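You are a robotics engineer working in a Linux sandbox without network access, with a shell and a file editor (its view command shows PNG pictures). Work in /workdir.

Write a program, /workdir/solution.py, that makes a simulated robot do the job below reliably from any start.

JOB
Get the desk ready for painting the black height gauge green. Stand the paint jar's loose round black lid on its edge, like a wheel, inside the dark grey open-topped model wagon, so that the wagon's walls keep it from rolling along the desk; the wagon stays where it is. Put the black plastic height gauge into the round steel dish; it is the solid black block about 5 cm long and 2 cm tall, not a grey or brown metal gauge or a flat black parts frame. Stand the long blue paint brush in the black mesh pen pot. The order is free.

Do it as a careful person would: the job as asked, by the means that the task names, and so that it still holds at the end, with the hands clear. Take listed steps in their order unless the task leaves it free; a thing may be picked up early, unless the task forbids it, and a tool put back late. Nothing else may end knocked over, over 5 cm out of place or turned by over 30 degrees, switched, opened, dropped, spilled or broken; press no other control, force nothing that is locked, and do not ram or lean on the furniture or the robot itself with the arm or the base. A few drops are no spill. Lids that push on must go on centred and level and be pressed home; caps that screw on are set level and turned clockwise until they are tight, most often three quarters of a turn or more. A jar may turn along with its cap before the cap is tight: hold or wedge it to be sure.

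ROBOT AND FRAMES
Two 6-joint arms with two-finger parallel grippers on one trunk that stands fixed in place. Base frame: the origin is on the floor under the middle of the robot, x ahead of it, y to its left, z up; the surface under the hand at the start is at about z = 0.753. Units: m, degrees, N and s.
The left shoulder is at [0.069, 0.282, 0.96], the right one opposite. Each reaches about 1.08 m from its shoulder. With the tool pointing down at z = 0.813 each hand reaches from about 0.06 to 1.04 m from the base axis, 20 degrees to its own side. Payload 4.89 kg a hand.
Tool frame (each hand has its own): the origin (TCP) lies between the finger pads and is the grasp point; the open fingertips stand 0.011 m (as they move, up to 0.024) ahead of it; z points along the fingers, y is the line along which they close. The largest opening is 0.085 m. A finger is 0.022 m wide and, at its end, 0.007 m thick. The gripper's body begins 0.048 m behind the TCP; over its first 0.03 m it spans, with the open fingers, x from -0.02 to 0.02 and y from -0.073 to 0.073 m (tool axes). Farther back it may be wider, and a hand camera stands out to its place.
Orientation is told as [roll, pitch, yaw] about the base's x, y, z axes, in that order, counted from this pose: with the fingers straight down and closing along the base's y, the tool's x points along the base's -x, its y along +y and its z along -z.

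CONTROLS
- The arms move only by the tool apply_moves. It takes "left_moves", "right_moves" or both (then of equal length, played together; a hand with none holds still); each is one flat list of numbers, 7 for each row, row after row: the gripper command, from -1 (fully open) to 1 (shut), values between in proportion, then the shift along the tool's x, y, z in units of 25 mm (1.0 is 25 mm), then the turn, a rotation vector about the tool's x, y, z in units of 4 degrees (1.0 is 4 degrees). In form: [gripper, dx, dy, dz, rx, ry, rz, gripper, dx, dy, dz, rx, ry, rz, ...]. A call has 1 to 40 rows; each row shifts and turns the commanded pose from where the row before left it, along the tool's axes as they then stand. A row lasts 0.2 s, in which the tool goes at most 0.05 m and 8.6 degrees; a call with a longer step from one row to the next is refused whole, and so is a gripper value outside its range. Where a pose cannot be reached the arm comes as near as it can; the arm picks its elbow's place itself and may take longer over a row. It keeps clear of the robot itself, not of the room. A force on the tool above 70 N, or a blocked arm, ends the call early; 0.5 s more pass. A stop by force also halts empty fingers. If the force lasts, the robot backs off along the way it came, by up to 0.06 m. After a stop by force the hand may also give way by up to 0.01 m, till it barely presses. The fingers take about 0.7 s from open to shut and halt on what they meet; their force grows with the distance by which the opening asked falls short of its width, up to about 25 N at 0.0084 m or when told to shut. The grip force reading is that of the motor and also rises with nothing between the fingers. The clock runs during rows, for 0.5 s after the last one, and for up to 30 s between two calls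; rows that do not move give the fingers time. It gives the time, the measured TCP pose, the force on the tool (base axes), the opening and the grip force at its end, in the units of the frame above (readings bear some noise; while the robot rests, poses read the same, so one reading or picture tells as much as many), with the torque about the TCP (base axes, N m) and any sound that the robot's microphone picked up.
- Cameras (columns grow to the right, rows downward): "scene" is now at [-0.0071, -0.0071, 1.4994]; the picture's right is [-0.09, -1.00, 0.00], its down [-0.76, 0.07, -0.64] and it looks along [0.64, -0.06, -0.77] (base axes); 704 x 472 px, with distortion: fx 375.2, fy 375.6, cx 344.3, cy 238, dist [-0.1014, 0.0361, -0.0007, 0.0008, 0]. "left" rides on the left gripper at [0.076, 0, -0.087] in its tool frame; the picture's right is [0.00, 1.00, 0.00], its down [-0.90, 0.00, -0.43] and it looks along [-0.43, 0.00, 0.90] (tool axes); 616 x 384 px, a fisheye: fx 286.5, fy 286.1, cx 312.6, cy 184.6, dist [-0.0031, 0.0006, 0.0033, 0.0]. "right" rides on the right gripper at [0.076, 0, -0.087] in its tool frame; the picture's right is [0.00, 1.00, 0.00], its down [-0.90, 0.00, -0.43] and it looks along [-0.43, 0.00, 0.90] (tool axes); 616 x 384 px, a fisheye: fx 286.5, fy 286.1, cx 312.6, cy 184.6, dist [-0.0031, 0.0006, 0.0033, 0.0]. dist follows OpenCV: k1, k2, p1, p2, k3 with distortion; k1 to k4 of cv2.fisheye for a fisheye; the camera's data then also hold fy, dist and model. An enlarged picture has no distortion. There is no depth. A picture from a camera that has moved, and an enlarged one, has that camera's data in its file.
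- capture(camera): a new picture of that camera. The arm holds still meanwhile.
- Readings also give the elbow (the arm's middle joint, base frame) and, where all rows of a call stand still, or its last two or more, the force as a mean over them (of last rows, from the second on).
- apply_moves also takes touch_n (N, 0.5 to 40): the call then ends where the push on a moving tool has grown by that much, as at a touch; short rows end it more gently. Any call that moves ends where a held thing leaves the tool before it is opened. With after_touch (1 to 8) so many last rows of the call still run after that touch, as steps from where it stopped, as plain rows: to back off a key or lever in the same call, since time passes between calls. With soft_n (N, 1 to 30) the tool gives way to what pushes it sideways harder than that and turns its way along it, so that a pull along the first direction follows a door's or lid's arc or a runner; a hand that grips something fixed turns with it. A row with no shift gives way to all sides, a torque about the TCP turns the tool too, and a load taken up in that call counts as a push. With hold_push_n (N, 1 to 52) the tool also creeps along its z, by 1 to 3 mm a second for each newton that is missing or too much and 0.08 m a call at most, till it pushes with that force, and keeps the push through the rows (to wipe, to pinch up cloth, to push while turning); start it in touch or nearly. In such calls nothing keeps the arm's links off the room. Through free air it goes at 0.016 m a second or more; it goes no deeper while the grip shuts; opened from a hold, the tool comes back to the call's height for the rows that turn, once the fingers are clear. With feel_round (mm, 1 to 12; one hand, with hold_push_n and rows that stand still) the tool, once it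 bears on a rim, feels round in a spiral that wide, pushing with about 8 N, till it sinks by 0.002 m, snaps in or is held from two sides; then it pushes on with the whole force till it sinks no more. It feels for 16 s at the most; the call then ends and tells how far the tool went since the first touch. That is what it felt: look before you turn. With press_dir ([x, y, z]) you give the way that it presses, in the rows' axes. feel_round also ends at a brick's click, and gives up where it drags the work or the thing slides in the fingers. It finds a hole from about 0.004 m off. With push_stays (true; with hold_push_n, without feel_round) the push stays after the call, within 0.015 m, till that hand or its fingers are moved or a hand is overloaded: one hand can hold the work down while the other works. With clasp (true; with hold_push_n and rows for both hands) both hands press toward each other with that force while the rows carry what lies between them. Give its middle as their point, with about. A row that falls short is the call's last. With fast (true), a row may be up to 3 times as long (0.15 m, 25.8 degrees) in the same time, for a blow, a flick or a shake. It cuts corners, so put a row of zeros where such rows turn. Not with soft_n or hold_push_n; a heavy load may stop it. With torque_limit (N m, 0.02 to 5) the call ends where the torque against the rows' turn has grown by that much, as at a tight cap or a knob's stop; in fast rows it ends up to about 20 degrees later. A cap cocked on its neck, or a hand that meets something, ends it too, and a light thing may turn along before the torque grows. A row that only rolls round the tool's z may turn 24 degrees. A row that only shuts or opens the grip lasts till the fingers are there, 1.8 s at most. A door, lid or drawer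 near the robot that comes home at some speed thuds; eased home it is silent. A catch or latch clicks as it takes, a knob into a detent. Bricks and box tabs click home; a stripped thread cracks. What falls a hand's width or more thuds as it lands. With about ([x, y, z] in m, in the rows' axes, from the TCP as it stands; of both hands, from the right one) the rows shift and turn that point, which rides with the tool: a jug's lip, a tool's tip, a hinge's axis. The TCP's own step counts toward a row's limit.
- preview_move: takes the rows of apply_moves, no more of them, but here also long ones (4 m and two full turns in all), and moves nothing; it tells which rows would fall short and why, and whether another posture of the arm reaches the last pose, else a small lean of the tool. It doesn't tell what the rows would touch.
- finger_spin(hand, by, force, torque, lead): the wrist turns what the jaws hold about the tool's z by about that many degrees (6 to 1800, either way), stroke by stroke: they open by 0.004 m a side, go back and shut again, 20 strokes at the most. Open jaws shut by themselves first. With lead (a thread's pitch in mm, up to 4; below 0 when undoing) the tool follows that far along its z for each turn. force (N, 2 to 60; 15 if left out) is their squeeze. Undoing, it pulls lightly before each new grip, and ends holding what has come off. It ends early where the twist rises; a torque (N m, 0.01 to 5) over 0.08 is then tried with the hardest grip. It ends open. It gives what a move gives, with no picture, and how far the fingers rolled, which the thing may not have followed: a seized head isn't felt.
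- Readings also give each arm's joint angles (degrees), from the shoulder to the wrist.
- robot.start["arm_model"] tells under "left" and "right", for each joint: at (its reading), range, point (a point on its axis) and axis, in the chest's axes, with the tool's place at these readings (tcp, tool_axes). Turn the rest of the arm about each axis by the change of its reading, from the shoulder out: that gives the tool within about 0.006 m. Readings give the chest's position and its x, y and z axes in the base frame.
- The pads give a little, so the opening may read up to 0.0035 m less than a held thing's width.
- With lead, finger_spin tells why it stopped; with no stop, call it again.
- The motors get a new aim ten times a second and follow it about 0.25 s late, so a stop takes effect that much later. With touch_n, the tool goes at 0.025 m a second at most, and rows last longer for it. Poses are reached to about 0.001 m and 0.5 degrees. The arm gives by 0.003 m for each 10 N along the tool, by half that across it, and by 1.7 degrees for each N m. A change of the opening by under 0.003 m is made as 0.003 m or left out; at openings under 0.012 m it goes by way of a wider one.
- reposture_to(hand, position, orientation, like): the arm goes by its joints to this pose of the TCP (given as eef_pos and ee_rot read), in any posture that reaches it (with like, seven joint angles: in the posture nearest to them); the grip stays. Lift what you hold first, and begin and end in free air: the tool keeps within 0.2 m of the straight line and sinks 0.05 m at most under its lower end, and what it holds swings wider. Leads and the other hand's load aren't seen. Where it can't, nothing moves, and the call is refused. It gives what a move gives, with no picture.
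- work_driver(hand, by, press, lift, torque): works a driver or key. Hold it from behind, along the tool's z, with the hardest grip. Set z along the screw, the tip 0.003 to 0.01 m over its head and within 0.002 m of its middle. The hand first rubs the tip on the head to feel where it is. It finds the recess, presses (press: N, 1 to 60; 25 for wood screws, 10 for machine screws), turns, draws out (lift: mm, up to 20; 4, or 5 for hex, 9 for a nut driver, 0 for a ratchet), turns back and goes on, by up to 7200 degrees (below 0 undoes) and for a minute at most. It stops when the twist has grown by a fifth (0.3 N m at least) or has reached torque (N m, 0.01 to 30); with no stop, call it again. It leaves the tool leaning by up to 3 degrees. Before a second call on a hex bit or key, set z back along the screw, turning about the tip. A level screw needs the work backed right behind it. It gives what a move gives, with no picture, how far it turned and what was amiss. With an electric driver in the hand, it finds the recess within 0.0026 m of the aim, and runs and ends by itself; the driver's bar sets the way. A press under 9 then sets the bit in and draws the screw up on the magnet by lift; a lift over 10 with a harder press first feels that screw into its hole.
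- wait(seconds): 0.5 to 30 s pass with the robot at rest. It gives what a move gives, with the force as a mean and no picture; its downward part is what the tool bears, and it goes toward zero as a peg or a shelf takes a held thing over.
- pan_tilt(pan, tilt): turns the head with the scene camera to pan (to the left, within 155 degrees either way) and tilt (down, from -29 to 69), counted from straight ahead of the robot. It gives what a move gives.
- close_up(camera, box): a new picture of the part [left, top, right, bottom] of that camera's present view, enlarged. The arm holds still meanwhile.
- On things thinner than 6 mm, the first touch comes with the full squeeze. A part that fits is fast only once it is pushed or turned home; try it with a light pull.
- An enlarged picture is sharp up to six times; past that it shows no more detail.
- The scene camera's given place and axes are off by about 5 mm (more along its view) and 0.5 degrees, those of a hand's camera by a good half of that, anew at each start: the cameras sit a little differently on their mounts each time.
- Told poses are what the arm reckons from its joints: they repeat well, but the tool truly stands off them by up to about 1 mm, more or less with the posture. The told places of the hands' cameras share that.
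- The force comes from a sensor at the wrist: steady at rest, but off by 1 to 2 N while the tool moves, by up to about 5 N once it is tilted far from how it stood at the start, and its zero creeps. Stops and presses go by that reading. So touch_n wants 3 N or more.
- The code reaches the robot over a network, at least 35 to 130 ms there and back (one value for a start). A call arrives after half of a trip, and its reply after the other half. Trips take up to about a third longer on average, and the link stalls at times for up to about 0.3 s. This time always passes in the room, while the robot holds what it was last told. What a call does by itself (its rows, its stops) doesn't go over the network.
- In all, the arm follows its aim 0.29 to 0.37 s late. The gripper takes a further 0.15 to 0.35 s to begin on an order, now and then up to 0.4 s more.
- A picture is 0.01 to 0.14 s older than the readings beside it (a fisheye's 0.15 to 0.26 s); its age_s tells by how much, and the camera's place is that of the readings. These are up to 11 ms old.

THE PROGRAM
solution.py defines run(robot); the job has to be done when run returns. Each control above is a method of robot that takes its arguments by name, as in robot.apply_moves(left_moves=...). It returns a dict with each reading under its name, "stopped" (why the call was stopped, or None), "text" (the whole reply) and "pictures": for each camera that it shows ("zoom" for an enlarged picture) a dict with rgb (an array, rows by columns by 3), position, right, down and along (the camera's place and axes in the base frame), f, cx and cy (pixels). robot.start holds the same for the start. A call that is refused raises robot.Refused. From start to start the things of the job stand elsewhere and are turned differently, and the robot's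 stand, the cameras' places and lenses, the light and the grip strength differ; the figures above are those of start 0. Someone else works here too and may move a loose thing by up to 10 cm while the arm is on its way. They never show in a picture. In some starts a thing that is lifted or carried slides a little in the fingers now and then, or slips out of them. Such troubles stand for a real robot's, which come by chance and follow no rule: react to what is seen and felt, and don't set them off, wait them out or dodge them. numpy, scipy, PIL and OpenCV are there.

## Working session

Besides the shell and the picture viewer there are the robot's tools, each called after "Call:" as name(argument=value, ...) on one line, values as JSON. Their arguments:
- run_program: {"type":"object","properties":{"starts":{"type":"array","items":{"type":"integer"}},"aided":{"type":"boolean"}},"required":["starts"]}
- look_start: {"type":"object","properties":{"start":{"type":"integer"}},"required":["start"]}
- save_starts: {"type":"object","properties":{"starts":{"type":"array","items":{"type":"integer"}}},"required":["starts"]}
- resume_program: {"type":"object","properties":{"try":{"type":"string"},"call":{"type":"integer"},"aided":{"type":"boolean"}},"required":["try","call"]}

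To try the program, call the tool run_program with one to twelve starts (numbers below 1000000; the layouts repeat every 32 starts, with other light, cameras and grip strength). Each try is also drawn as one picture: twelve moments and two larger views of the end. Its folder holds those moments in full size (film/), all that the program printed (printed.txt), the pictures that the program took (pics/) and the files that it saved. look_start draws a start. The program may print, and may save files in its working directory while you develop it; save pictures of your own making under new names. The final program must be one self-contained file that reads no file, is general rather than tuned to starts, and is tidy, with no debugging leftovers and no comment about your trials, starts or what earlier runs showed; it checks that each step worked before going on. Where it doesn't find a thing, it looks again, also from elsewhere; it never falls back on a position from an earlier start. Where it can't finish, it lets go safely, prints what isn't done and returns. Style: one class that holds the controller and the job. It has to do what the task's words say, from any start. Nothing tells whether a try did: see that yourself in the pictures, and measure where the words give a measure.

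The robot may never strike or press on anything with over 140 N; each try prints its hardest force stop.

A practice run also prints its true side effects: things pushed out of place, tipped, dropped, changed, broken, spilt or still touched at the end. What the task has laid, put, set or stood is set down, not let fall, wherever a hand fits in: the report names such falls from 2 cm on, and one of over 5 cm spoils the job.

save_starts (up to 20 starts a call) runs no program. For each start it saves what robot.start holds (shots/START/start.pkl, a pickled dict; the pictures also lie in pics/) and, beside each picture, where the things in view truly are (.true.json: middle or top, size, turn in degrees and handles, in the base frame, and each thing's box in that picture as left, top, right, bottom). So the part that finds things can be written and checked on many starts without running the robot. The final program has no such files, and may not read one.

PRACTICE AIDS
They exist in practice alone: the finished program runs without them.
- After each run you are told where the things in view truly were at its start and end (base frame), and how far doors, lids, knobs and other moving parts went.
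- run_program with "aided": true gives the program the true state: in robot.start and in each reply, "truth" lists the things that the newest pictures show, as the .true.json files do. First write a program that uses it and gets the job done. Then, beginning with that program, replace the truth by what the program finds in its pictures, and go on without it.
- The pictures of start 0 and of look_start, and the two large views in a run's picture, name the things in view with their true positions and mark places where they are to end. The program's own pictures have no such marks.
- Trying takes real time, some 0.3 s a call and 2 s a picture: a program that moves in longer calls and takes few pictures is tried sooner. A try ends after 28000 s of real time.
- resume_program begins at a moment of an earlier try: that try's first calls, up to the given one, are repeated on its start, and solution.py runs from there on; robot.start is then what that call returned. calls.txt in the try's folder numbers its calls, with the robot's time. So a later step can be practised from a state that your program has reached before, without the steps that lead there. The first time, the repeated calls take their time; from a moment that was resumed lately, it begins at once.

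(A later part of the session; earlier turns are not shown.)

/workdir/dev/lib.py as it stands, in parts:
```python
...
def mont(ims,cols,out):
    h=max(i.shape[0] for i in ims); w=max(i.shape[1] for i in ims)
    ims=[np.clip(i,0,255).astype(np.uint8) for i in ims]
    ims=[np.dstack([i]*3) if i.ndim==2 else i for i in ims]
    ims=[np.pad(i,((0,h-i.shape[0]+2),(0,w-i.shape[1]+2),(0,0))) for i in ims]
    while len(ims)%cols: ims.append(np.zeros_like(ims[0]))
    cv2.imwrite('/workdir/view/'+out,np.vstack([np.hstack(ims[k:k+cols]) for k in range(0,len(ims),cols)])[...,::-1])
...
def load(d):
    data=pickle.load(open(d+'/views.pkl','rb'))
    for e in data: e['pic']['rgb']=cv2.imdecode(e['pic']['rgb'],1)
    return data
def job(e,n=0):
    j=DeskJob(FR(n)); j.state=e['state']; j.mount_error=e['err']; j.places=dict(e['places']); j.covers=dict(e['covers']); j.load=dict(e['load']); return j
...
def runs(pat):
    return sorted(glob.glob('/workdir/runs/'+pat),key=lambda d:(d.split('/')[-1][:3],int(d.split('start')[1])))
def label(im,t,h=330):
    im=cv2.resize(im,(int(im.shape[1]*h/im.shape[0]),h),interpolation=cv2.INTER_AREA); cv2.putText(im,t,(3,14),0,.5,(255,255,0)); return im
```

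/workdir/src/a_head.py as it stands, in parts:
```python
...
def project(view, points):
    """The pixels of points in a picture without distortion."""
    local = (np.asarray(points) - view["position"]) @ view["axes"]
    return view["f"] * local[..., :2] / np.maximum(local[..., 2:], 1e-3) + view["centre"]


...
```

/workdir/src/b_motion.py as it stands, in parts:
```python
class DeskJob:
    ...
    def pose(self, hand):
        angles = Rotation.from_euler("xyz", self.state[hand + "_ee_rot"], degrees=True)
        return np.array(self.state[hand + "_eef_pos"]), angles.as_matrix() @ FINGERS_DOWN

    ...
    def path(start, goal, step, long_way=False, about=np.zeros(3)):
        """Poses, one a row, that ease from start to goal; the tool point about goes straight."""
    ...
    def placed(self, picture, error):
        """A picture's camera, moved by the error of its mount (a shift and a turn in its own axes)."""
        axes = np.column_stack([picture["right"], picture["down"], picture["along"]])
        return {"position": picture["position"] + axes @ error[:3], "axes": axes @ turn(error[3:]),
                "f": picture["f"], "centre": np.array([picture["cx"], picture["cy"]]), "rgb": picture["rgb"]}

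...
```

Call:
run_program(starts=[1,2,3,4,5,6,7,8,9,10], aided=true)

```text
start 1: the program ran to its end; ended at 317 s after 234 calls; force stops 0; side effects: gauge was dropped, not set down; black height gauge was let fall 6 cm into its place; picture: runs/007_start1/film.png
truly, at the start (base frame, m): green paint lid middle [0.382, 0.0, 0.755], turned -90.0 degrees; open wagon floor top [0.552, 0.168, 0.765], turned -1.0 degrees; black height gauge middle [0.822, -0.244, 0.763], turned -67.0 degrees; dish top [0.548, -0.388, 0.764], turned 46.0 degrees; art brush middle [0.44, 0.25, 0.755], turned 0.0 degrees; pen pot middle [0.448, 0.32, 0.799], turned -23.0 degrees; open wagon middle [0.552, 0.168, 0.767], turned -1.0 degrees; tweezers middle [0.703, 0.234, 0.757], turned -58.0 degrees; tweezers leg middle [0.705, 0.239, 0.757], turned to -0.0 degrees (shut 0.0, open 5.0); desk lamp head middle [0.966, 0.179, 1.17], turned to -0.0 degrees (shut -25.0, open 50.0); cross screwdriver middle [0.82, 0.41, 0.765], turned -4.0 degrees; green paint jar middle [0.436, 0.063, 0.77], turned -59.0 degrees; steel parts dish middle [0.548, -0.388, 0.771], turned 46.0 degrees; sprue offcut middle [0.562, -0.391, 0.765], turned 81.0 degrees; pencil middle [0.86, 0.375, 0.754], turned 1.0 degrees; blister pack middle [0.843, 0.119, 0.756], turned -96.0 degrees
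truly, at the end (base frame, m): green paint lid middle [0.553, 0.168, 0.781], turned -1.0 degrees; open wagon floor top [0.552, 0.168, 0.765], turned -1.0 degrees; black height gauge middle [0.618, -0.346, 0.76], turned -14.0 degrees; dish top [0.548, -0.388, 0.764], turned 46.0 degrees; art brush middle [0.466, 0.296, 0.846], turned -54.0 degrees; pen pot middle [0.448, 0.32, 0.799], turned -23.0 degrees
truly, parts that move: tweezers leg turns from 0 (shut) to 5 (open) degrees: -0 at the start, -0 to -0 on the way, -0 at the end; desk lamp head turns from -25 (shut) to 50 (open) degrees: -0 at the start, -0 to -0 on the way, -0 at the end; keyboard forward arrow key slides from 0 (shut) to 4 (open) mm: -0 at the start, -0 to -0 on the way, -0 at the end; keyboard down arrow key slides from 0 (shut) to 4 (open) mm: -0 at the start, -0 to -0 on the way, -0 at the end; keyboard back arrow key slides from 0 (shut) to 4 (open) mm: -0 at the start, -0 to -0 on the way, -0 at the end; keyboard second ctrl key slides from 0 (shut) to 4 (open) mm: -0 at the start, -0 to -0 on the way, -0 at the end; keyboard up arrow key slides from 0 (shut) to 4 (open) mm: -0 at the start, -0 to -0 on the way, -0 at the end; keyboard menu key slides from 0 (shut) to 4 (open) mm: -0 at the start, -0 to -0 on the way, -0 at the end

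start 2: the program ran to its end; ended at 283 s after 181 calls; force stops 0; side effects: none; picture: runs/007_start2/film.png
truly, at the start (base frame, m): green paint lid middle [0.382, 0.0, 0.755], turned -90.0 degrees; open wagon floor top [0.483, 0.132, 0.765], turned -180.0 degrees; black height gauge middle [0.801, -0.231, 0.763], turned 116.0 degrees; dish top [0.504, -0.298, 0.764], turned -14.0 degrees; art brush middle [0.51, 0.446, 0.755], turned 8.0 degrees; pen pot middle [0.472, 0.253, 0.799], turned 9.0 degrees; tweezers middle [0.703, 0.234, 0.757], turned -58.0 degrees; tweezers leg middle [0.705, 0.239, 0.757], turned to -0.0 degrees (shut 0.0, open 5.0); cross screwdriver middle [0.82, 0.41, 0.765], turned -4.0 degrees; small screwdriver middle [0.74, 0.555, 0.754], turned 28.0 degrees; green paint jar middle [0.438, -0.094, 0.77], turned -59.0 degrees; sprue offcut middle [0.497, -0.284, 0.765], turned 6.0 degrees; steel parts dish middle [0.504, -0.298, 0.771], turned -14.0 degrees; sprue offcut middle [0.509, -0.312, 0.765], turned 21.0 degrees; rubber stamp middle [0.585, 0.64, 0.788], turned -90.0 degrees; pencil middle [0.86, 0.375, 0.754], turned 1.0 degrees
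truly, at the end (base frame, m): green paint lid middle [0.484, 0.131, 0.781], turned 0.0 degrees; open wagon floor top [0.483, 0.132, 0.765], turned -180.0 degrees; black height gauge middle [0.529, -0.283, 0.772], turned 121.0 degrees; dish top [0.504, -0.298, 0.764], turned -14.0 degrees; art brush middle [0.477, 0.223, 0.847], turned -87.0 degrees; pen pot middle [0.472, 0.253, 0.799], turned 9.0 degrees
truly, parts that move: tweezers leg turns from 0 (shut) to 5 (open) degrees: -0 at the start, -0 to -0 on the way, -0 at the end; desk lamp head turns from -25 (shut) to 50 (open) degrees: -0 at the start, -0 to -0 on the way, -0 at the end; keyboard down arrow key slides from 0 (shut) to 4 (open) mm: -0 at the start, -0 to -0 on the way, -0 at the end; keyboard forward arrow key slides from 0 (shut) to 4 (open) mm: -0 at the start, -0 to -0 on the way, -0 at the end; keyboard back arrow key slides from 0 (shut) to 4 (open) mm: -0 at the start, -0 to -0 on the way, -0 at the end; keyboard second ctrl key slides from 0 (shut) to 4 (open) mm: -0 at the start, -0 to -0 on the way, -0 at the end; keyboard up arrow key slides from 0 (shut) to 4 (open) mm: -0 at the start, -0 to -0 on the way, -0 at the end; keyboard menu key slides from 0 (shut) to 4 (open) mm: -0 at the start, -0 to -0 on the way, -0 at the end

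start 3: the program ran to its end; ended at 235 s after 169 calls; force stops 0; side effects: none; picture: runs/007_start3/film.png
truly, at the start (base frame, m): green paint lid middle [0.382, 0.0, 0.755], turned -90.0 degrees; open wagon floor top [0.497, 0.074, 0.765], turned 23.0 degrees; black height gauge middle [0.662, -0.202, 0.763], turned 107.0 degrees; dish top [0.485, -0.323, 0.764], turned -55.0 degrees; art brush middle [0.441, 0.188, 0.755], turned -25.0 degrees; pen pot middle [0.599, 0.448, 0.799], turned -29.0 degrees; tweezers middle [0.703, 0.234, 0.757], turned -58.0 degrees; tweezers leg middle [0.705, 0.239, 0.757], turned to -0.0 degrees (shut 0.0, open 5.0); green paint jar middle [0.555, -0.136, 0.77], turned 136.0 degrees; open wagon middle [0.497, 0.074, 0.767], turned 23.0 degrees; steel parts dish middle [0.485, -0.323, 0.771], turned -55.0 degrees; sprue offcut middle [0.48, -0.337, 0.765], turned -20.0 degrees; cross screwdriver middle [0.82, 0.41, 0.765], turned -4.0 degrees
truly, at the end (base frame, m): green paint lid middle [0.497, 0.073, 0.781], turned 28.0 degrees; open wagon floor top [0.497, 0.074, 0.765], turned 23.0 degrees; black height gauge middle [0.529, -0.21, 0.76], turned 90.0 degrees; dish top [0.485, -0.323, 0.764], turned -55.0 degrees; art brush middle [0.614, 0.422, 0.847], turned -52.0 degrees; pen pot middle [0.599, 0.448, 0.799], turned -29.0 degrees; sprue offcut middle [0.48, -0.337, 0.765], turned -20.0 degrees; steel parts dish middle [0.485, -0.323, 0.771], turned -55.0 degrees
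truly, parts that move: tweezers leg turns from 0 (shut) to 5 (open) degrees: -0 at the start, -0 to -0 on the way, -0 at the end; keyboard down arrow key slides from 0 (shut) to 4 (open) mm: -0 at the start, -0 to -0 on the way, -0 at the end; keyboard back arrow key slides from 0 (shut) to 4 (open) mm: -0 at the start, -0 to -0 on the way, -0 at the end; keyboard forward arrow key slides from 0 (shut) to 4 (open) mm: -0 at the start, -0 to -0 on the way, -0 at the end; keyboard second ctrl key slides from 0 (shut) to 4 (open) mm: -0 at the start, -0 to -0 on the way, -0 at the end; keyboard menu key slides from 0 (shut) to 4 (open) mm: -0 at the start, -0 to -0 on the way, -0 at the end; speed knob turns from 0 (shut) to 270 (open) degrees: 0 at the start, 0 to 0 on the way, 0 at the end; ink pad lid turns from 0 (shut) to 178 (open) degrees: 178 at the start, 178 to 178 on the way, 178 at the end

start 4: the program ran to its end; ended at 309 s after 291 calls; force stops 0; side effects: none; picture: runs/007_start4/film.png
truly, at the start (base frame, m): green paint lid middle [0.332, -0.05, 0.755], turned -90.0 degrees; open wagon floor top [0.462, -0.093, 0.765], turned -59.0 degrees; black height gauge middle [0.615, -0.205, 0.763], turned 62.0 degrees; dish top [0.503, -0.529, 0.764], turned -14.0 degrees; art brush middle [0.354, 0.354, 0.755], turned -72.0 degrees; pen pot middle [0.562, 0.433, 0.799], turned -13.0 degrees; open wagon middle [0.462, -0.093, 0.767], turned -59.0 degrees; steel parts dish middle [0.503, -0.529, 0.771], turned -14.0 degrees; desk lamp head middle [0.916, 0.129, 1.17], turned to -0.0 degrees (shut -25.0, open 50.0); tweezers middle [0.653, 0.184, 0.757], turned -58.0 degrees; model shunter middle [0.66, -0.585, 0.794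], turned -90.0 degrees; green paint jar middle [0.564, -0.03, 0.77], turned 126.0 degrees; tweezers leg middle [0.655, 0.189, 0.757], turned to -0.0 degrees (shut 0.0, open 5.0); zip bag middle [0.763, -0.152, 0.754], its own corners [[0.736, -0.129, 0.753], [0.744, -0.181, 0.754], [0.789, -0.174, 0.754], [0.782, -0.122, 0.753]], 100% lying open; leaflet bag middle [0.782, -0.169, 0.753], its own corners [[0.742, -0.127, 0.753], [0.737, -0.205, 0.753], [0.821, -0.21, 0.753], [0.826, -0.132, 0.753]], 100% lying open
truly, at the end (base frame, m): green paint lid middle [0.332, -0.05, 0.755], turned -90.0 degrees; open wagon floor top [0.462, -0.093, 0.765], turned -59.0 degrees; black height gauge middle [0.528, -0.511, 0.772], turned 120.0 degrees; dish top [0.503, -0.529, 0.764], turned -14.0 degrees; art brush middle [0.578, 0.409, 0.847], turned -53.0 degrees; pen pot middle [0.562, 0.433, 0.799], turned -13.0 degrees
truly, parts that move: desk lamp head turns from -25 (shut) to 50 (open) degrees: -0 at the start, -0 to -0 on the way, -0 at the end; tweezers leg turns from 0 (shut) to 5 (open) degrees: -0 at the start, -0 to -0 on the way, -0 at the end; keyboard second alt key slides from 0 (shut) to 4 (open) mm: -0 at the start, -0 to -0 on the way, -0 at the end; keyboard fn key slides from 0 (shut) to 4 (open) mm: -0 at the start, -0 to -0 on the way, -0 at the end; keyboard menu key slides from 0 (shut) to 4 (open) mm: -0 at the start, -0 to -0 on the way, -0 at the end; keyboard second ctrl key slides from 0 (shut) to 4 (open) mm: -0 at the start, -0 to -0 on the way, -0 at the end; keyboard back arrow key slides from 0 (shut) to 4 (open) mm: -0 at the start, -0 to -0 on the way, -0 at the end; keyboard down arrow key slides from 0 (shut) to 4 (open) mm: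 -0 at the start, -0 to -0 on the way, -0 at the end

start 5: the program ran to its end; ended at 332 s after 185 calls; force stops 0; side effects: none; picture: runs/007_start5/film.png
truly, at the start (base frame, m): green paint lid middle [0.382, 0.0, 0.755], turned -90.0 degrees; open wagon floor top [0.451, 0.251, 0.765], turned 40.0 degrees; black height gauge middle [0.772, -0.2, 0.763], turned 101.0 degrees; dish top [0.502, -0.324, 0.764], turned 132.0 degrees; art brush middle [0.434, 0.357, 0.755], turned -22.0 degrees; pen pot middle [0.582, 0.272, 0.799], turned -95.0 degrees; open wagon middle [0.451, 0.251, 0.767], turned 40.0 degrees; sprue offcut middle [0.506, -0.31, 0.765], turned 167.0 degrees; green paint jar middle [0.599, 0.062, 0.77], turned -51.0 degrees; steel parts dish middle [0.502, -0.324, 0.771], turned 132.0 degrees; tweezers middle [0.703, 0.234, 0.757], turned -58.0 degrees; tweezers leg middle [0.705, 0.239, 0.757], turned to -0.0 degrees (shut 0.0, open 5.0); studded height gauge middle [0.766, -0.016, 0.759], turned -82.0 degrees; scratched height gauge middle [0.745, 0.019, 0.759], turned 180.0 degrees; zip bag middle [0.813, -0.102, 0.754], its own corners [[0.786, -0.079, 0.753], [0.794, -0.131, 0.754], [0.839, -0.124, 0.754], [0.832, -0.073, 0.753]], 100% lying open; grey height gauge middle [0.786, 0.026, 0.76], turned -53.0 degrees
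truly, at the end (base frame, m): green paint lid middle [0.453, 0.254, 0.781], turned 39.0 degrees; open wagon floor top [0.451, 0.252, 0.765], turned 39.0 degrees; black height gauge middle [0.53, -0.332, 0.774], turned 75.0 degrees; dish top [0.502, -0.324, 0.764], turned 132.0 degrees; art brush middle [0.441, 0.132, 0.769], turned 90.0 degrees; pen pot middle [0.582, 0.272, 0.799], turned -95.0 degrees
truly, parts that move: tweezers leg turns from 0 (shut) to 5 (open) degrees: -0 at the start, -0 to -0 on the way, -0 at the end; keyboard back arrow key slides from 0 (shut) to 4 (open) mm: -0 at the start, -0 to -0 on the way, -0 at the end; keyboard down arrow key slides from 0 (shut) to 4 (open) mm: -0 at the start, -0 to -0 on the way, -0 at the end; keyboard second ctrl key slides from 0 (shut) to 4 (open) mm: -0 at the start, -0 to -0 on the way, -0 at the end; keyboard forward arrow key slides from 0 (shut) to 4 (open) mm: -0 at the start, -0 to -0 on the way, -0 at the end; keyboard menu key slides from 0 (shut) to 4 (open) mm: -0 at the start, -0 to -0 on the way, -0 at the end; keyboard fn key slides from 0 (shut) to 4 (open) mm: -0 at the start, -0 to -0 on the way, -0 at the end; keyboard up arrow key slides from 0 (shut) to 4 (open) mm: -0 at the start, -0 to -0 on the way, -0 at the end

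start 6: the program ran to its end; ended at 168 s after 104 calls; force stops 0; side effects: paint brush is still touched; picture: runs/007_start6/film.png
truly, at the start (base frame, m): green paint lid middle [0.382, 0.0, 0.755], turned -90.0 degrees; open wagon floor top [0.554, 0.02, 0.765], turned 83.0 degrees; black height gauge middle [0.686, -0.135, 0.763], turned 149.0 degrees; dish top [0.455, -0.469, 0.764], turned 95.0 degrees; art brush middle [0.439, 0.121, 0.755], turned -4.0 degrees; pen pot middle [0.54, 0.461, 0.799], turned -139.0 degrees; green paint jar middle [0.46, 0.045, 0.77], turned -134.0 degrees; open wagon middle [0.554, 0.02, 0.767], turned 83.0 degrees; tweezers middle [0.703, 0.234, 0.757], turned -58.0 degrees; tweezers leg middle [0.705, 0.239, 0.757], turned to -0.0 degrees (shut 0.0, open 5.0); scratched height gauge middle [0.745, 0.019, 0.759], turned 180.0 degrees; desk lamp head middle [0.966, 0.179, 1.17], turned to -0.0 degrees (shut -25.0, open 50.0); grey height gauge middle [0.786, 0.026, 0.76], turned -53.0 degrees
truly, at the end (base frame, m): green paint lid middle [0.556, 0.023, 0.781], turned 83.0 degrees; open wagon floor top [0.554, 0.02, 0.765], turned 83.0 degrees; black height gauge middle [0.478, -0.493, 0.774], turned -135.0 degrees; dish top [0.455, -0.469, 0.764], turned 95.0 degrees; art brush middle [0.351, 0.352, 0.839], turned 145.0 degrees; pen pot middle [0.54, 0.461, 0.799], turned -139.0 degrees; rubber stamp middle [0.585, 0.64, 0.788], turned -90.0 degrees; green paint jar middle [0.46, 0.045, 0.77], turned -134.0 degrees; ink pad middle [0.474, 0.745, 0.757], turned -90.0 degrees; tweezers middle [0.703, 0.234, 0.757], turned -58.0 degrees; ink pad lid middle [0.546, 0.745, 0.753], turned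 to 178.0 degrees (shut 0.0, open 178.0); tweezers leg middle [0.705, 0.239, 0.757], turned to -0.0 degrees (shut 0.0, open 5.0); sprue offcut middle [0.466, -0.46, 0.765], turned 130.0 degrees; steel parts dish middle [0.455, -0.469, 0.771], turned 95.0 degrees; small screwdriver middle [0.74, 0.555, 0.754], turned 28.0 degrees
truly, parts that move: tweezers leg turns from 0 (shut) to 5 (open) degrees: -0 at the start, -0 to -0 on the way, -0 at the end; desk lamp head turns from -25 (shut) to 50 (open) degrees: -0 at the start, -0 to -0 on the way, -0 at the end; keyboard fn key slides from 0 (shut) to 4 (open) mm: -0 at the start, -0 to -0 on the way, -0 at the end; keyboard menu key slides from 0 (shut) to 4 (open) mm: -0 at the start, -0 to -0 on the way, -0 at the end; speed knob turns from 0 (shut) to 270 (open) degrees: 0 at the start, 0 to 0 on the way, 0 at the end; direction slider slides from 0 (shut) to 18 (open) mm: 18 at the start, 18 to 18 on the way, 18 at the end; throttle power key slides from 0 (shut) to 2 (open) mm: -0 at the start, -0 to -0 on the way, -0 at the end; ink pad lid turns from 0 (shut) to 178 (open) degrees: 178 at the start, 178 to 178 on the way, 178 at the end

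start 7: the program ran to its end; ended at 287 s after 239 calls; force stops 0; side effects: none; picture: runs/007_start7/film.png
truly, at the start (base frame, m): green paint lid middle [0.432, 0.05, 0.755], turned -90.0 degrees; open wagon floor top [0.613, 0.12, 0.765], turned -172.0 degrees; black height gauge middle [0.774, -0.186, 0.763], turned 34.0 degrees; dish top [0.499, -0.392, 0.764], turned -55.0 degrees; art brush middle [0.512, 0.13, 0.755], turned -86.0 degrees; pen pot middle [0.625, 0.413, 0.799], turned -25.0 degrees; green paint jar middle [0.468, -0.143, 0.77], turned -43.0 degrees; steel parts dish middle [0.499, -0.392, 0.771], turned -55.0 degrees; sprue offcut middle [0.494, -0.406, 0.765], turned -20.0 degrees; model shunter middle [0.76, -0.485, 0.794], turned -90.0 degrees; open wagon middle [0.613, 0.12, 0.767], turned -172.0 degrees; zip bag middle [0.863, -0.052, 0.754], its own corners [[0.836, -0.029, 0.753], [0.844, -0.081, 0.754], [0.889, -0.074, 0.754], [0.882, -0.023, 0.753]], 100% lying open; leaflet bag middle [0.882, -0.069, 0.753], its own corners [[0.842, -0.027, 0.753], [0.837, -0.105, 0.753], [0.921, -0.11, 0.753], [0.926, -0.033, 0.753]], 100% lying open
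truly, at the end (base frame, m): green paint lid middle [0.618, 0.12, 0.781], turned 8.0 degrees; open wagon floor top [0.613, 0.12, 0.765], turned -172.0 degrees; black height gauge middle [0.775, -0.187, 0.763], turned 33.0 degrees; dish top [0.499, -0.392, 0.764], turned -55.0 degrees; art brush middle [0.642, 0.389, 0.847], turned -55.0 degrees; pen pot middle [0.625, 0.413, 0.799], turned -25.0 degrees; steel parts dish middle [0.499, -0.392, 0.771], turned -55.0 degrees
truly, parts that move: tweezers leg turns from 0 (shut) to 5 (open) degrees: -0 at the start, -0 to -0 on the way, -0 at the end; keyboard second ctrl key slides from 0 (shut) to 4 (open) mm: -0 at the start, -0 to -0 on the way, -0 at the end; keyboard back arrow key slides from 0 (shut) to 4 (open) mm: -0 at the start, -0 to -0 on the way, -0 at the end; keyboard menu key slides from 0 (shut) to 4 (open) mm: -0 at the start, -0 to -0 on the way, -0 at the end; keyboard down arrow key slides from 0 (shut) to 4 (open) mm: -0 at the start, -0 to -0 on the way, -0 at the end; keyboard fn key slides from 0 (shut) to 4 (open) mm: -0 at the start, -0 to -0 on the way, -0 at the end; keyboard forward arrow key slides from 0 (shut) to 4 (open) mm: -0 at the start, -0 to -0 on the way, -0 at the end; keyboard second alt key slides from 0 (shut) to 4 (open) mm: -0 at the start, -0 to -0 on the way, -0 at the end

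start 8: the program ran to its end; ended at 263 s after 167 calls; force stops 0; side effects: none; picture: runs/007_start8/film.png
truly, at the start (base frame, m): green paint lid middle [0.382, 0.05, 0.755], turned -90.0 degrees; open wagon floor top [0.42, 0.223, 0.765], turned -115.0 degrees; black height gauge middle [0.691, -0.075, 0.763], turned -22.0 degrees; dish top [0.578, -0.475, 0.764], turned 63.0 degrees; art brush middle [0.439, 0.448, 0.755], turned -17.0 degrees; pen pot middle [0.593, 0.469, 0.799], turned -1.0 degrees; green paint jar middle [0.466, -0.183, 0.77], turned 71.0 degrees; tweezers middle [0.703, 0.284, 0.757], turned -58.0 degrees; tweezers leg middle [0.705, 0.289, 0.757], turned to -0.0 degrees (shut 0.0, open 5.0); small screwdriver middle [0.74, 0.605, 0.754], turned 28.0 degrees; rubber stamp middle [0.585, 0.69, 0.788], turned -90.0 degrees; open wagon middle [0.42, 0.223, 0.767], turned -115.0 degrees; cross screwdriver middle [0.82, 0.46, 0.765], turned -4.0 degrees; pencil middle [0.86, 0.425, 0.754], turned 1.0 degrees
truly, at the end (base frame, m): green paint lid middle [0.421, 0.223, 0.781], turned 65.0 degrees; open wagon floor top [0.42, 0.223, 0.765], turned -115.0 degrees; black height gauge middle [0.588, -0.504, 0.774], turned 15.0 degrees; dish top [0.578, -0.475, 0.764], turned 63.0 degrees; art brush middle [0.607, 0.442, 0.847], turned -53.0 degrees; pen pot middle [0.593, 0.469, 0.799], turned -1.0 degrees
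truly, parts that move: tweezers leg turns from 0 (shut) to 5 (open) degrees: -0 at the start, -0 to -0 on the way, -0 at the end; keyboard second alt key slides from 0 (shut) to 4 (open) mm: -0 at the start, -0 to -0 on the way, -0 at the end; speed knob turns from 0 (shut) to 270 (open) degrees: 0 at the start, 0 to 0 on the way, 0 at the end; direction slider slides from 0 (shut) to 18 (open) mm: 18 at the start, 18 to 18 on the way, 18 at the end; throttle power key slides from 0 (shut) to 2 (open) mm: -0 at the start, -0 to -0 on the way, -0 at the end; model shunter axle turns from 0 (shut) to 360 (open) degrees: 0 at the start, 0 to 0 on the way, 0 at the end; ink pad lid turns from 0 (shut) to 178 (open) degrees: 178 at the start, 178 to 178 on the way, 178 at the end; scale tare button slides from 0 (shut) to 2 (open) mm: -0 at the start, -0 to -0 on the way, -0 at the end

start 9: the program ran to its end; ended at 225 s after 138 calls; force stops 0; side effects: none; picture: runs/007_start9/film.png
truly, at the start (base frame, m): green paint lid middle [0.382, 0.0, 0.755], turned -90.0 degrees; open wagon floor top [0.489, 0.135, 0.765], turned -56.0 degrees; black height gauge middle [0.741, -0.146, 0.763], turned -27.0 degrees; dish top [0.499, -0.442, 0.764], turned 145.0 degrees; art brush middle [0.444, 0.378, 0.755], turned 4.0 degrees; pen pot middle [0.617, 0.422, 0.799], turned 83.0 degrees; green paint jar middle [0.602, -0.091, 0.77], turned 60.0 degrees; tweezers middle [0.703, 0.234, 0.757], turned -58.0 degrees; desk lamp head middle [0.966, 0.179, 1.17], turned to -0.0 degrees (shut -25.0, open 50.0); tweezers leg middle [0.705, 0.239, 0.757], turned to -0.0 degrees (shut 0.0, open 5.0); open wagon middle [0.489, 0.135, 0.767], turned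 -56.0 degrees; sprue offcut middle [0.499, -0.428, 0.765], turned -180.0 degrees; studded height gauge middle [0.766, -0.016, 0.759], turned -82.0 degrees; zip bag middle [0.813, -0.102, 0.754], its own corners [[0.786, -0.079, 0.753], [0.794, -0.131, 0.754], [0.839, -0.124, 0.754], [0.832, -0.073, 0.753]], 100% lying open; steel parts dish middle [0.499, -0.442, 0.771], turned 145.0 degrees; scratched height gauge middle [0.745, 0.019, 0.759], turned 180.0 degrees
truly, at the end (base frame, m): green paint lid middle [0.49, 0.134, 0.781], turned -56.0 degrees; open wagon floor top [0.489, 0.135, 0.765], turned -56.0 degrees; black height gauge middle [0.472, -0.442, 0.774], turned -90.0 degrees; dish top [0.499, -0.442, 0.764], turned 145.0 degrees; art brush middle [0.631, 0.395, 0.847], turned -57.0 degrees; pen pot middle [0.617, 0.422, 0.799], turned 83.0 degrees; sprue offcut middle [0.499, -0.428, 0.765], turned -180.0 degrees; sprue offcut middle [0.5, -0.458, 0.765], turned 165.0 degrees; steel parts dish middle [0.499, -0.442, 0.771], turned 145.0 degrees
truly, parts that move: desk lamp head turns from -25 (shut) to 50 (open) degrees: -0 at the start, -0 to -0 on the way, -0 at the end; tweezers leg turns from 0 (shut) to 5 (open) degrees: -0 at the start, -0 to -0 on the way, -0 at the end; keyboard fn key slides from 0 (shut) to 4 (open) mm: -0 at the start, -0 to -0 on the way, -0 at the end; keyboard menu key slides from 0 (shut) to 4 (open) mm: -0 at the start, -0 to -0 on the way, -0 at the end; keyboard second alt key slides from 0 (shut) to 4 (open) mm: -0 at the start, -0 to -0 on the way, -0 at the end; keyboard second ctrl key slides from 0 (shut) to 4 (open) mm: -0 at the start, -0 to -0 on the way, -0 at the end; keyboard back arrow key slides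 from 0 (shut) to 4 (open) mm: -0 at the start, -0 to -0 on the way, -0 at the end; keyboard forward arrow key slides from 0 (shut) to 4 (open) mm: -0 at the start, -0 to -0 on the way, -0 at the end

start 10: the program ran to its end; ended at 195 s after 119 calls; force stops 0; side effects: none; picture: runs/007_start10/film.png
truly, at the start (base frame, m): green paint lid middle [0.432, 0.0, 0.755], turned -90.0 degrees; open wagon floor top [0.507, -0.077, 0.765], turned 3.0 degrees; black height gauge middle [0.875, -0.232, 0.763], turned -170.0 degrees; dish top [0.578, -0.511, 0.764], turned 92.0 degrees; art brush middle [0.576, 0.166, 0.755], turned -128.0 degrees; pen pot middle [0.656, 0.385, 0.799], turned -41.0 degrees; green paint jar middle [0.62, -0.278, 0.77], turned 137.0 degrees; open wagon middle [0.507, -0.077, 0.767], turned 3.0 degrees; tweezers middle [0.753, 0.234, 0.757], turned -58.0 degrees; tweezers leg middle [0.755, 0.239, 0.757], turned to -0.0 degrees (shut 0.0, open 5.0)
truly, at the end (base frame, m): green paint lid middle [0.507, -0.077, 0.781], turned -177.0 degrees; open wagon floor top [0.507, -0.077, 0.765], turned 3.0 degrees; black height gauge middle [0.599, -0.532, 0.774], turned -135.0 degrees; dish top [0.578, -0.511, 0.764], turned 92.0 degrees; art brush middle [0.678, 0.365, 0.846], turned -40.0 degrees; pen pot middle [0.656, 0.385, 0.799], turned -41.0 degrees
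truly, parts that move: tweezers leg turns from 0 (shut) to 5 (open) degrees: -0 at the start, -0 to -0 on the way, -0 at the end; keyboard second ctrl key slides from 0 (shut) to 4 (open) mm: -0 at the start, -0 to -0 on the way, -0 at the end; keyboard back arrow key slides from 0 (shut) to 4 (open) mm: -0 at the start, -0 to -0 on the way, -0 at the end; keyboard menu key slides from 0 (shut) to 4 (open) mm: -0 at the start, -0 to -0 on the way, -0 at the end; keyboard down arrow key slides from 0 (shut) to 4 (open) mm: -0 at the start, -0 to -0 on the way, -0 at the end; keyboard fn key slides from 0 (shut) to 4 (open) mm: -0 at the start, -0 to -0 on the way, -0 at the end; keyboard second shift key slides from 0 (shut) to 4 (open) mm: -0 at the start, -0 to -0 on the way, -0 at the end; keyboard forward arrow key slides from 0 (shut) to 4 (open) mm: -0 at the start, -0 to -0 on the way, -0 at the end
```

```bash
cd /workdir && for n in 1 3 4; do echo "== $n"; grep -vE "see scene (pot|dish|jar|wagon|brush) [01]" runs/007_start$n/log.txt | cut -c1-170; done
```

```text
== 1
[23 38s] cal [ 0.72 -0.08  0.75] {'left': [-3.1, 0.9, 3.8, -3.3, -0.6, -0.4], 'right': [2.5, -0.2, 3.6, -3.5, -1.0, -0.7], 'scene': [0.2, 2.2, -2.0, -5.2, -0.0, 1.6]}
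[31 38s] see scene lid 0.94 (0.380 0.002 0) err -2.2 +2.0 +0
[35 38s] see scene gauge 0.95 (0.816 -0.243 113) err -5.7 +1.4 -0
[38 50s] see right lid 0.88 (0.381 -0.000 0) err -1.4 -0.0 +0
[40 54s] feel right short 0.7 [0.38  0.    0.775]
[42 58s] shut right 0.0318
[48 74s] feel left short 0.5 [0.54  0.099 0.843]
[49 76s] shut left 0.0107
[51 80s] released right
[54 87s] see left wagon 0.91 (0.550 0.168 179) err -2.0 +0.0 -0
[57 95s] feel left short 7.2 [0.55  0.167 0.807]
[59 99s] released left
[71 102s] see scene gauge 0.96 (0.816 -0.243 113) err -5.8 +1.4 -0
[75 112s] see right gauge 0.88 (0.824 -0.242 117) err +1.7 +2.2 +4
[77 118s] feel right short 1.6 [ 0.823 -0.242  0.782]
[79 121s] shut right 0.0166
   ! stopped 81 stopped in row 14 (right hand): the held thing left the tool; the commanded pose is now the measured one
Trying again: the right hand stopped: stopped in row 14 (right hand): the held thing left the tool; the commanded pose is now the measured one.
[84 132s] released right
[108 136s] see scene gauge 0.72 (0.328 0.515 -0) err -289.7 +861.0 +14
Trying again: the right hand has no room to work.
[121 148s] see scene gauge 0.72 (0.327 0.515 -0) err -291.1 +861.0 +14
Trying again: the right hand has no room to work.
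[129 154s] see scene gauge 0.72 (0.327 0.515 -0) err -290.7 +861.0 +14
Trying again: the right hand has no room to work.
[137 159s] see scene gauge 0.72 (0.327 0.515 -0) err -290.9 +861.0 +14
[140 167s] see left brush 0.87 (0.446 0.250 0) err +6.2 +0.2 +0
[142 171s] see left brush 0.88 (0.439 0.250 0) err -0.6 +0.2 +0
[144 176s] see left brush 0.86 (0.439 0.250 -0) err -1.2 +0.2 -0
[146 180s] feel left short 0.6 [0.372 0.25  0.775]
[148 183s] shut left 0.0052
   ! stopped 150 stopped in row 8 (left hand): the held thing left the tool; the commanded pose is now the measured one
Trying again: the left hand stopped: stopped in row 8 (left hand): the held thing left the tool; the commanded pose is now the measured one.
[153 193s] released left
[163 196s] see scene gauge 0.72 (0.327 0.515 180) err -291.0 +861.0 +14
[166 205s] see left brush 0.87 (0.434 0.253 360) err -0.3 -0.5 -0
[168 209s] feel left short 0.8 [0.366 0.253 0.776]
[170 212s] shut left 0.0052
   ! stopped 172 stopped in row 8 (left hand): the held thing left the tool; the commanded pose is now the measured one
Trying again: the left hand stopped: stopped in row 8 (left hand): the held thing left the tool; the commanded pose is now the measured one.
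[175 222s] released left
[185 225s] see scene gauge 0.72 (0.328 0.515 -0) err -290.1 +861.0 +14
[188 234s] see left brush 0.85 (0.429 0.252 360) err -2.0 -0.4 -0
[190 236s] see left brush 0.88 (0.430 0.252 -0) err -0.8 -0.4 -0
[192 240s] feel left short 0.2 [0.383 0.252 0.775]
[194 243s] shut left 0.0063
[198 258s] feel left short 8.0 [0.386 0.12  0.775]
[200 262s] released left
Trying again: the brush lay too near to the pot to be gripped well.
[203 267s] released left
[213 271s] see scene gauge 0.72 (0.328 0.515 180) err -290.4 +861.1 +14
[216 280s] see left brush 0.84 (0.386 0.074 269) err +0.0 +1.6 +0
[218 285s] feel left short 1.3 [0.385 0.011 0.777]
[220 287s] shut left 0.0078
[223 296s] held [-0.173  0.     0.024] [ 1.     0.    -0.021]
[227 307s] feel left short 6.3 [0.46  0.307 0.929]
[229 311s] released left
[234 317s] end cpu 46
== 3
[23 38s] cal [ 0.7  -0.09  0.75] {'left': [2.9, 2.0, 1.3, -0.5, -1.9, -0.4], 'right': [3.4, -1.1, 5.0, -3.9, 3.6, 0.2], 'scene': [-2.3, 0.2, -1.9, 0.7, -6.9, -2.9]}
[31 38s] see scene lid 0.95 (0.382 0.001 0) err +0.2 +0.8 +0
[35 38s] see scene gauge 0.92 (0.658 -0.205 108) err -4.2 -2.5 +1
[38 49s] see right lid 0.84 (0.382 -0.001 0) err -0.4 -0.8 +0
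[40 54s] feel right short 1.0 [ 0.381 -0.001  0.775]
[42 57s] shut right 0.032
[48 73s] feel left short 0.8 [0.503 0.019 0.844]
[49 74s] shut left 0.0112
[51 78s] released right
[54 86s] see left wagon 0.83 (0.496 0.074 23) err -1.1 -0.3 +0
[57 94s] feel left short 7.1 [0.496 0.074 0.807]
[59 98s] released left
[70 101s] see scene gauge 0.92 (0.658 -0.205 107) err -4.1 -2.7 +0
   ~ truth black height gauge [0.662, -0.202, 0.763] -> [0.691, -0.248, 0.763] 102.0 0
[74 111s] see right gauge None 
[75 111s] see right gauge None 
Trying again: the gauge is no longer where it was.
[77 116s] released right
[87 119s] see scene gauge 0.90 (0.687 -0.250 101) err -4.4 -1.6 -1
[90 128s] see right gauge 0.93 (0.691 -0.248 102) err +0.4 +0.5 +0
[92 134s] feel right short 1.4 [ 0.691 -0.248  0.779]
[94 136s] shut right 0.0196
[97 143s] see right dish 1.09 (0.485 -0.323 0) err +0.2 +0.3 +0
Trying again: the gauge is not properly in the right hand.
[104 158s] feel right short 23.9 [ 0.532 -0.21   0.792]
[106 162s] released right
[129 166s] see scene gauge 0.71 (0.327 0.522 -0) err -202.0 +731.7 +90
Trying again: the right hand has no room to work.
[141 178s] see scene gauge 0.72 (0.328 0.522 180) err -201.4 +731.5 +90
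Trying again: the right hand has no room to work.
[148 184s] see scene gauge 0.72 (0.328 0.521 180) err -201.4 +731.5 +90
[151 195s] see left brush 1.00 (0.442 0.188 334) err +1.2 -0.1 -1
[153 199s] feel left short 0.8 [0.463 0.177 0.776]
[155 202s] shut left 0.0092
[158 211s] held [-0.136  0.     0.025] [ 1.     0.    -0.023]
[162 223s] feel left short 4.7 [0.603 0.441 0.892]
[164 227s] released left
[169 235s] end cpu 34
== 4
[23 37s] cal [ 0.66 -0.14  0.75] {'left': [-1.5, -1.0, 1.5, -0.5, 1.0, 0.4], 'right': [-1.9, -2.8, -1.7, 0.2, -2.6, -0.9], 'scene': [-2.7, 1.0, -0.6, -4.1, -5.2, -0.9]}
[31 37s] see scene lid 0.93 (0.333 -0.051 0) err +1.3 -1.0 +0
[48 37s] see scene gauge 0.70 (0.608 -0.205 61) err -7.1 -0.3 -1
[51 56s] see left lid None 
[52 56s] see left lid None 
Trying again: the lid is no longer where it was.
[55 62s] released left
[64 66s] see scene lid 0.93 (0.333 -0.051 0) err +1.2 -1.1 +0
[81 66s] see scene gauge 0.79 (0.608 -0.204 72) err -6.9 +1.3 +10
[84 82s] see left lid None 
[85 82s] see left lid None 
Trying again: the lid is no longer where it was.
[88 88s] released left
[97 92s] see scene lid 0.92 (0.333 -0.051 0) err +1.2 -0.9 +0
[114 92s] see scene gauge 0.77 (0.609 -0.207 64) err -6.5 -2.0 +2
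[117 107s] see left lid None 
[118 107s] see left lid None 
Trying again: the lid is no longer where it was.
[121 113s] released left
[130 117s] see scene lid 0.93 (0.333 -0.051 0) err +1.3 -1.0 +0
[147 117s] see scene gauge 0.79 (0.608 -0.204 71) err -7.1 +0.8 +9
[150 133s] see left lid None 
[151 133s] see left lid None 
Trying again: the lid is no longer where it was.
[154 139s] released left
[163 143s] see scene lid 0.93 (0.333 -0.051 0) err +1.3 -1.2 +0
[180 143s] see scene gauge 0.78 (0.608 -0.204 71) err -7.0 +1.0 +9
[184 158s] see right gauge 0.93 (0.611 -0.211 64) err -3.7 -5.8 +2
   ~ truth black height gauge [0.615, -0.205, 0.763] -> [0.684, -0.215, 0.763] 59.0 0
[186 164s] feel right short 0.8 [ 0.612 -0.211  0.78 ]
[188 167s] shut right 0.0
Trying again: the gauge is not properly in the right hand.
[191 173s] released right
[200 177s] see scene lid 0.92 (0.333 -0.051 0) err +1.2 -1.1 +0
[217 177s] see scene gauge 0.79 (0.678 -0.215 60) err -6.5 -0.3 +1
[221 192s] see right gauge 0.95 (0.683 -0.217 59) err -1.4 -2.3 +0
[223 198s] feel right short 0.9 [ 0.683 -0.218  0.781]
[225 201s] shut right 0.016
   ! stopped 227 stopped in row 5 (right hand): the held thing left the tool; the commanded pose is now the measured one
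Trying again: the right hand stopped: stopped in row 5 (right hand): the held thing left the tool; the commanded pose is now the measured one.
[230 210s] released right
[238 214s] see scene jar None 
[239 214s] see scene lid 0.92 (0.333 -0.051 0) err +1.3 -1.1 +0
[242 214s] see scene gauge 0.95 (0.656 -0.219 62) err -3.6 -4.0 -7
[246 224s] see right gauge 0.95 (0.660 -0.219 67) err -0.1 -4.2 -2
[248 230s] feel right short 0.9 [ 0.66  -0.22   0.781]
[250 233s] shut right 0.0164
[253 240s] see right dish 1.03 (0.504 -0.529 0) err +0.6 -0.2 +0
[257 249s] feel right short 13.9 [ 0.53  -0.514  0.8  ]
[259 253s] released right
[269 258s] see scene lid 0.93 (0.333 -0.051 0) err +1.2 -1.2 +0
[273 268s] see left brush 0.81 (0.355 0.355 288) err +1.0 +0.7 +0
[275 273s] feel left short 0.6 [0.362 0.334 0.775]
[277 275s] shut left 0.0092
[280 284s] held [-0.135  0.     0.027] [ 1.     0.    -0.026]
[284 296s] feel left short 3.6 [0.564 0.424 0.89 ]
[286 301s] released left
[291 308s] end cpu 65
```

```bash
cd /workdir && for n in 2 5 6 7 8 9 10; do echo "== $n"; grep -vE "see scene [a-z]* [01]|released|cal|feel.*short [01]\." runs/007_start$n/log.txt | cut -c1-150 | sed 's/the commanded pose.*//' | grep -v "^Trying again: the .* hand stopped"; done
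```

```text
== 2
[36 49s] see right lid 0.77 (0.381 -0.001 0) err -1.3 -0.7 +0
[40 58s] shut right 0.032
[47 75s] shut left 0.0108
[52 86s] see left wagon 0.91 (0.482 0.131 0) err -1.2 -1.0 +0
[55 94s] feel left short 7.0 [0.482 0.131 0.806]
[72 112s] see right gauge 0.94 (0.799 -0.232 116) err -1.8 -0.6 -0
   ~ truth black height gauge [0.801, -0.231, 0.763] -> [0.729, -0.219, 0.763] 116.0 0
[76 120s] shut right 0.0
Trying again: the gauge is not properly in the right hand.
[93 140s] see right gauge 0.93 (0.727 -0.219 117) err -1.6 -0.3 +1
[97 148s] shut right 0.0156
   ! stopped 99 stopped in row 8 (right hand): the held thing left the tool; 
[116 171s] see right gauge 0.91 (0.673 -0.247 119) err +1.3 +1.5 +2
[120 180s] shut right 0.016
   ! stopped 122 stopped in row 6 (right hand): the held thing left the tool; 
[139 203s] see right gauge 0.93 (0.673 -0.246 127) err +0.5 +0.8 -2
[143 212s] shut right 0.016
[146 217s] see right dish 0.99 (0.503 -0.298 0) err -0.7 +0.3 +0
[149 225s] feel right short 9.4 [ 0.53  -0.283  0.796]
[163 244s] see left brush 0.89 (0.512 0.446 8) err +2.0 -0.2 -0
[167 252s] shut left 0.0092
[170 260s] held [-0.139  0.     0.024] [ 0.999  0.    -0.039]
[174 273s] feel left short 3.7 [0.472 0.24  0.893]
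[181 282s] end cpu 31
== 5
[39 52s] see right lid 0.77 (0.381 0.001 0) err -0.9 +0.8 +0
[43 59s] shut right 0.0321
[50 76s] shut left 0.0108
[55 88s] see left wagon 0.91 (0.450 0.249 40) err -1.1 -2.1 -0
[58 96s] feel left short 8.2 [0.45  0.248 0.808]
[75 113s] see right gauge 0.90 (0.772 -0.200 99) err -0.2 +0.3 -2
[79 122s] shut right 0.0157
[82 129s] see right dish 1.09 (0.502 -0.323 0) err -0.0 +0.9 +0
[85 137s] feel right short 9.7 [ 0.531 -0.332  0.796]
[99 157s] see left brush 0.86 (0.434 0.357 339) err -0.4 -0.4 +1
[103 164s] shut left 0.0092
[106 173s] held [0.032 0.    0.02 ] [-1.  0.  0.]
Trying again: the left hand has no clear way.
[112 194s] feel left short 7.9 [0.47  0.12  0.775]
   ~ truth art brush [0.47, 0.098, 0.755] -> [0.496, 0.01, 0.755] 85.0 0
[125 211s] see left brush None 
[126 211s] see left brush None 
Trying again: the brush is no longer where it was.
[138 228s] see left brush 0.92 (0.495 0.008 85) err -0.8 -1.8 -0
[142 235s] shut left 0.0092
[146 249s] held [0.033 0.    0.021] [-1.     0.     0.014]
Trying again: the left hand has no clear way.
[153 267s] feel left short 25.6 [0.441 0.15  0.794]
[166 284s] see left brush 0.82 (0.440 0.123 90) err -2.5 -5.0 +0
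[170 292s] shut left 0.0089
[173 303s] held [ 0.037  0.    -0.005] [-0.989  0.     0.147]
Trying again: the left hand has no clear way.
[179 323s] feel left short 8.7 [0.441 0.15  0.776]
[185 331s] end cpu 33
== 6
[37 47s] see right lid 0.77 (0.382 -0.001 0) err -0.1 -1.2 +0
[41 55s] shut right 0.0319
[48 72s] shut left 0.0108
[53 84s] see left wagon 0.91 (0.555 0.019 83) err +1.1 -1.2 -0
[56 92s] feel left short 5.3 [0.556 0.019 0.805]
[73 109s] see right gauge 0.90 (0.684 -0.136 147) err -1.8 -0.5 -2
[77 117s] shut right 0.0141
[80 125s] see right dish 1.11 (0.455 -0.470 0) err -0.0 -0.8 +0
[83 133s] feel right short 7.9 [ 0.476 -0.491  0.792]
[97 151s] see left brush 0.87 (0.436 0.122 356) err -2.5 +1.4 -0
[101 158s] shut left 0.0072
  File "solution.py", line 1075, in run
    j.run()
    ~~~~~^^
  File "solution.py", line 1009, in run
    step()
    ~~~~^^
  File "solution.py", line 978, in stow_brush
    self.travel(hand, shifted(goal, height), about=self.held_brush(hand)[0])
    ~~~~~~~~~~~^^^^^^^^^^^^^^^^^^^^^^^^^^^^^^^^^^^^^^^^^^^^^^^^^^^^^^^^^^^^^
  File "solution.py", line 354, in travel
    self.drive(hand, route[0])
    ~~~~~~~~~~^^^^^^^^^^^^^^^^
  File "solution.py", line 340, in drive
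    stopped = self.play(hand, poses + poses[-1:] * 2, **options)
  File "solution.py", line 333, in play
    self.state = self.robot.apply_moves(**{hand + "_moves": self.rows(hand, poses[first:first + 40])}, **options)
                 ~~~~~~~~~~~~~~~~~~~~~~^^^^^^^^^^^^^^^^^^^^^^^^^^^^^^^^^^^^^^^^^^^^^^^^^^^^^^^^^^^^^^^^^^^^^^^^^^
  File "solution.py", line 1041, in g
                   ~^^^^^
           ~~~~~~~~~~~~^^
Refused: row 1 steps farther than a row can; nothing moved

[104 168s] end cpu 16
== 7
[54 60s] see right lid 0.85 (0.432 0.049 0) err +0.3 -0.7 +0
[58 68s] shut right 0.032
[65 85s] shut left 0.0109
[70 97s] see left wagon 0.90 (0.613 0.120 8) err -0.2 -0.4 +0
[73 104s] feel left short 8.0 [0.613 0.12  0.808]
[104 128s] see right gauge 0.97 (0.773 -0.187 33) err -0.8 -0.9 -1
[108 137s] shut right 0.0165
   ! stopped 109 stopped in row 7 (right hand): the held thing left the tool; 
Trying again: the right hand has no room to work.
Trying again: the right hand has no room to work.
Trying again: the right hand has no room to work.
[179 191s] see left brush 0.88 (0.514 0.127 274) err +1.6 -2.8 -0
[183 199s] shut left 0.0092
[186 207s] held [0.026 0.    0.023] [-1.    0.    0.01]
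Trying again: the left hand has no clear way.
[192 223s] feel left short 7.9 [0.493 0.3   0.775]
[221 246s] see left brush 0.89 (0.493 0.326 270) err +0.2 +0.5 -0
[225 254s] shut left 0.0092
[228 262s] held [-0.137  0.     0.027] [ 0.999  0.    -0.033]
[239 287s] end cpu 51
== 8
[36 51s] see right lid None 
[37 51s] see right lid None 
Trying again: the lid is no longer where it was.
[54 72s] see right lid None 
[55 72s] see right lid None 
Trying again: the lid is no longer where it was.
[72 92s] see right lid None 
[73 92s] see right lid None 
Trying again: the lid is no longer where it was.
[90 112s] see right lid None 
[91 112s] see right lid 0.73 (0.381 0.050 0) err -0.7 +0.0 +0
[95 120s] shut right 0.032
[102 138s] shut left 0.0108
[107 151s] see left wagon 0.91 (0.421 0.221 65) err +0.5 -2.4 -0
[110 158s] feel left short 9.0 [0.42  0.22  0.808]
[126 176s] see right gauge 0.86 (0.688 -0.074 155) err -3.3 +0.9 -3
[130 186s] shut right 0.0168
[133 194s] see right dish 1.05 (0.578 -0.474 0) err -0.1 +0.8 +0
[136 202s] feel right short 9.5 [ 0.586 -0.503  0.795]
[149 221s] see left brush 0.83 (0.440 0.448 343) err +1.1 +0.5 -0
[153 229s] shut left 0.0092
[156 238s] held [-0.137  0.     0.022] [ 1.     0.    -0.013]
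[160 250s] feel left short 4.6 [0.596 0.463 0.892]
[167 262s] end cpu 29
== 9
[37 48s] see right lid 0.85 (0.382 -0.000 0) err +0.4 -0.2 +0
[41 56s] shut right 0.032
[48 74s] shut left 0.0113
[53 85s] see left wagon 0.89 (0.488 0.136 124) err -1.2 +1.1 +0
[56 93s] feel left short 6.9 [0.488 0.136 0.806]
[73 110s] see right gauge 0.87 (0.739 -0.146 154) err -1.9 -0.3 +1
[77 119s] shut right 0.016
   ! stopped 79 stopped in row 10 (right hand): the held thing left the tool; 
[96 142s] see right gauge 0.91 (0.686 -0.217 142) err -0.7 +1.1 -2
[100 150s] shut right 0.0164
[103 157s] see right dish 1.08 (0.500 -0.441 0) err +1.3 +0.9 +0
[106 166s] feel right short 10.1 [ 0.47  -0.441  0.795]
[120 185s] see left brush 0.91 (0.441 0.379 4) err -2.6 +0.5 -0
[124 192s] shut left 0.0094
[127 201s] held [-0.133  0.     0.026] [ 1.     0.    -0.017]
[131 213s] feel left short 3.2 [0.619 0.417 0.888]
[138 225s] end cpu 21
== 10
[41 53s] see left lid 0.97 (0.432 -0.001 0) err -0.3 -0.8 +0
[45 61s] shut left 0.032
[52 78s] shut right 0.0109
[57 90s] see right wagon 0.91 (0.505 -0.077 3) err -1.6 +0.1 +0
[60 97s] feel right short 7.5 [ 0.505 -0.077  0.807]
[77 115s] see right gauge 0.94 (0.876 -0.233 10) err +0.6 -1.2 +0
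[81 124s] shut right 0.016
[84 131s] see right dish 1.14 (0.578 -0.511 0) err -0.2 -0.5 +0
[87 140s] feel right short 9.3 [ 0.599 -0.533  0.796]
[101 156s] see left brush 0.90 (0.577 0.166 233) err +0.5 +0.1 +1
[105 163s] shut left 0.0092
[108 172s] held [-0.136  0.     0.021] [ 1.     0.    -0.013]
[112 184s] feel left short 4.9 [0.659 0.379 0.891]
[119 195s] end cpu 15
```

```bash
cd /workdir/dev && cat > t_h.py <<'E'
from lib import *
ims=[]
for d in runs('007*'):
    for e in load(d):
        if 'stow_gauge' in e['stack'] and e['cam']=='right' and e['load']['right'] is not None:
            j=job(e); v=j.placed(e['pic'],e['err']['right']); p,R=j.pose('right')
            u=project(v,p+R[:,2]*0.015).astype(int); im=np.pad(v['rgb'],((150,150),(150,150),(0,0)))[u[1]+150-90:u[1]+150+90,u[0]+150-90:u[0]+150+90]
            im=(255*(im/255.)**0.6).astype(np.uint8)
            ims.append(label(im,d.split('/')[-1][-8:]+' %d %.4f'%(e['call'],e['state']['right_opening']),360))
mont(ims,4,'b.png')
E
python3 t_h.py; python3 - <<'E'
import sys; sys.path.insert(0,'/workdir/dev')
from lib import *
ims=[]
for r,calls in (('007_start4',(51,52)),('007_start8',(36,91)),('007_start3',(74,75,129)),('007_start5',(106,125,126))):
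    for e in load('/workdir/runs/'+r):
        if e['call'] in calls: ims.append(label(e['pic']['rgb'],r+' %d'%e['call'],330))
mont(ims,4,'a.png')
E
```

```text
(no output)
```

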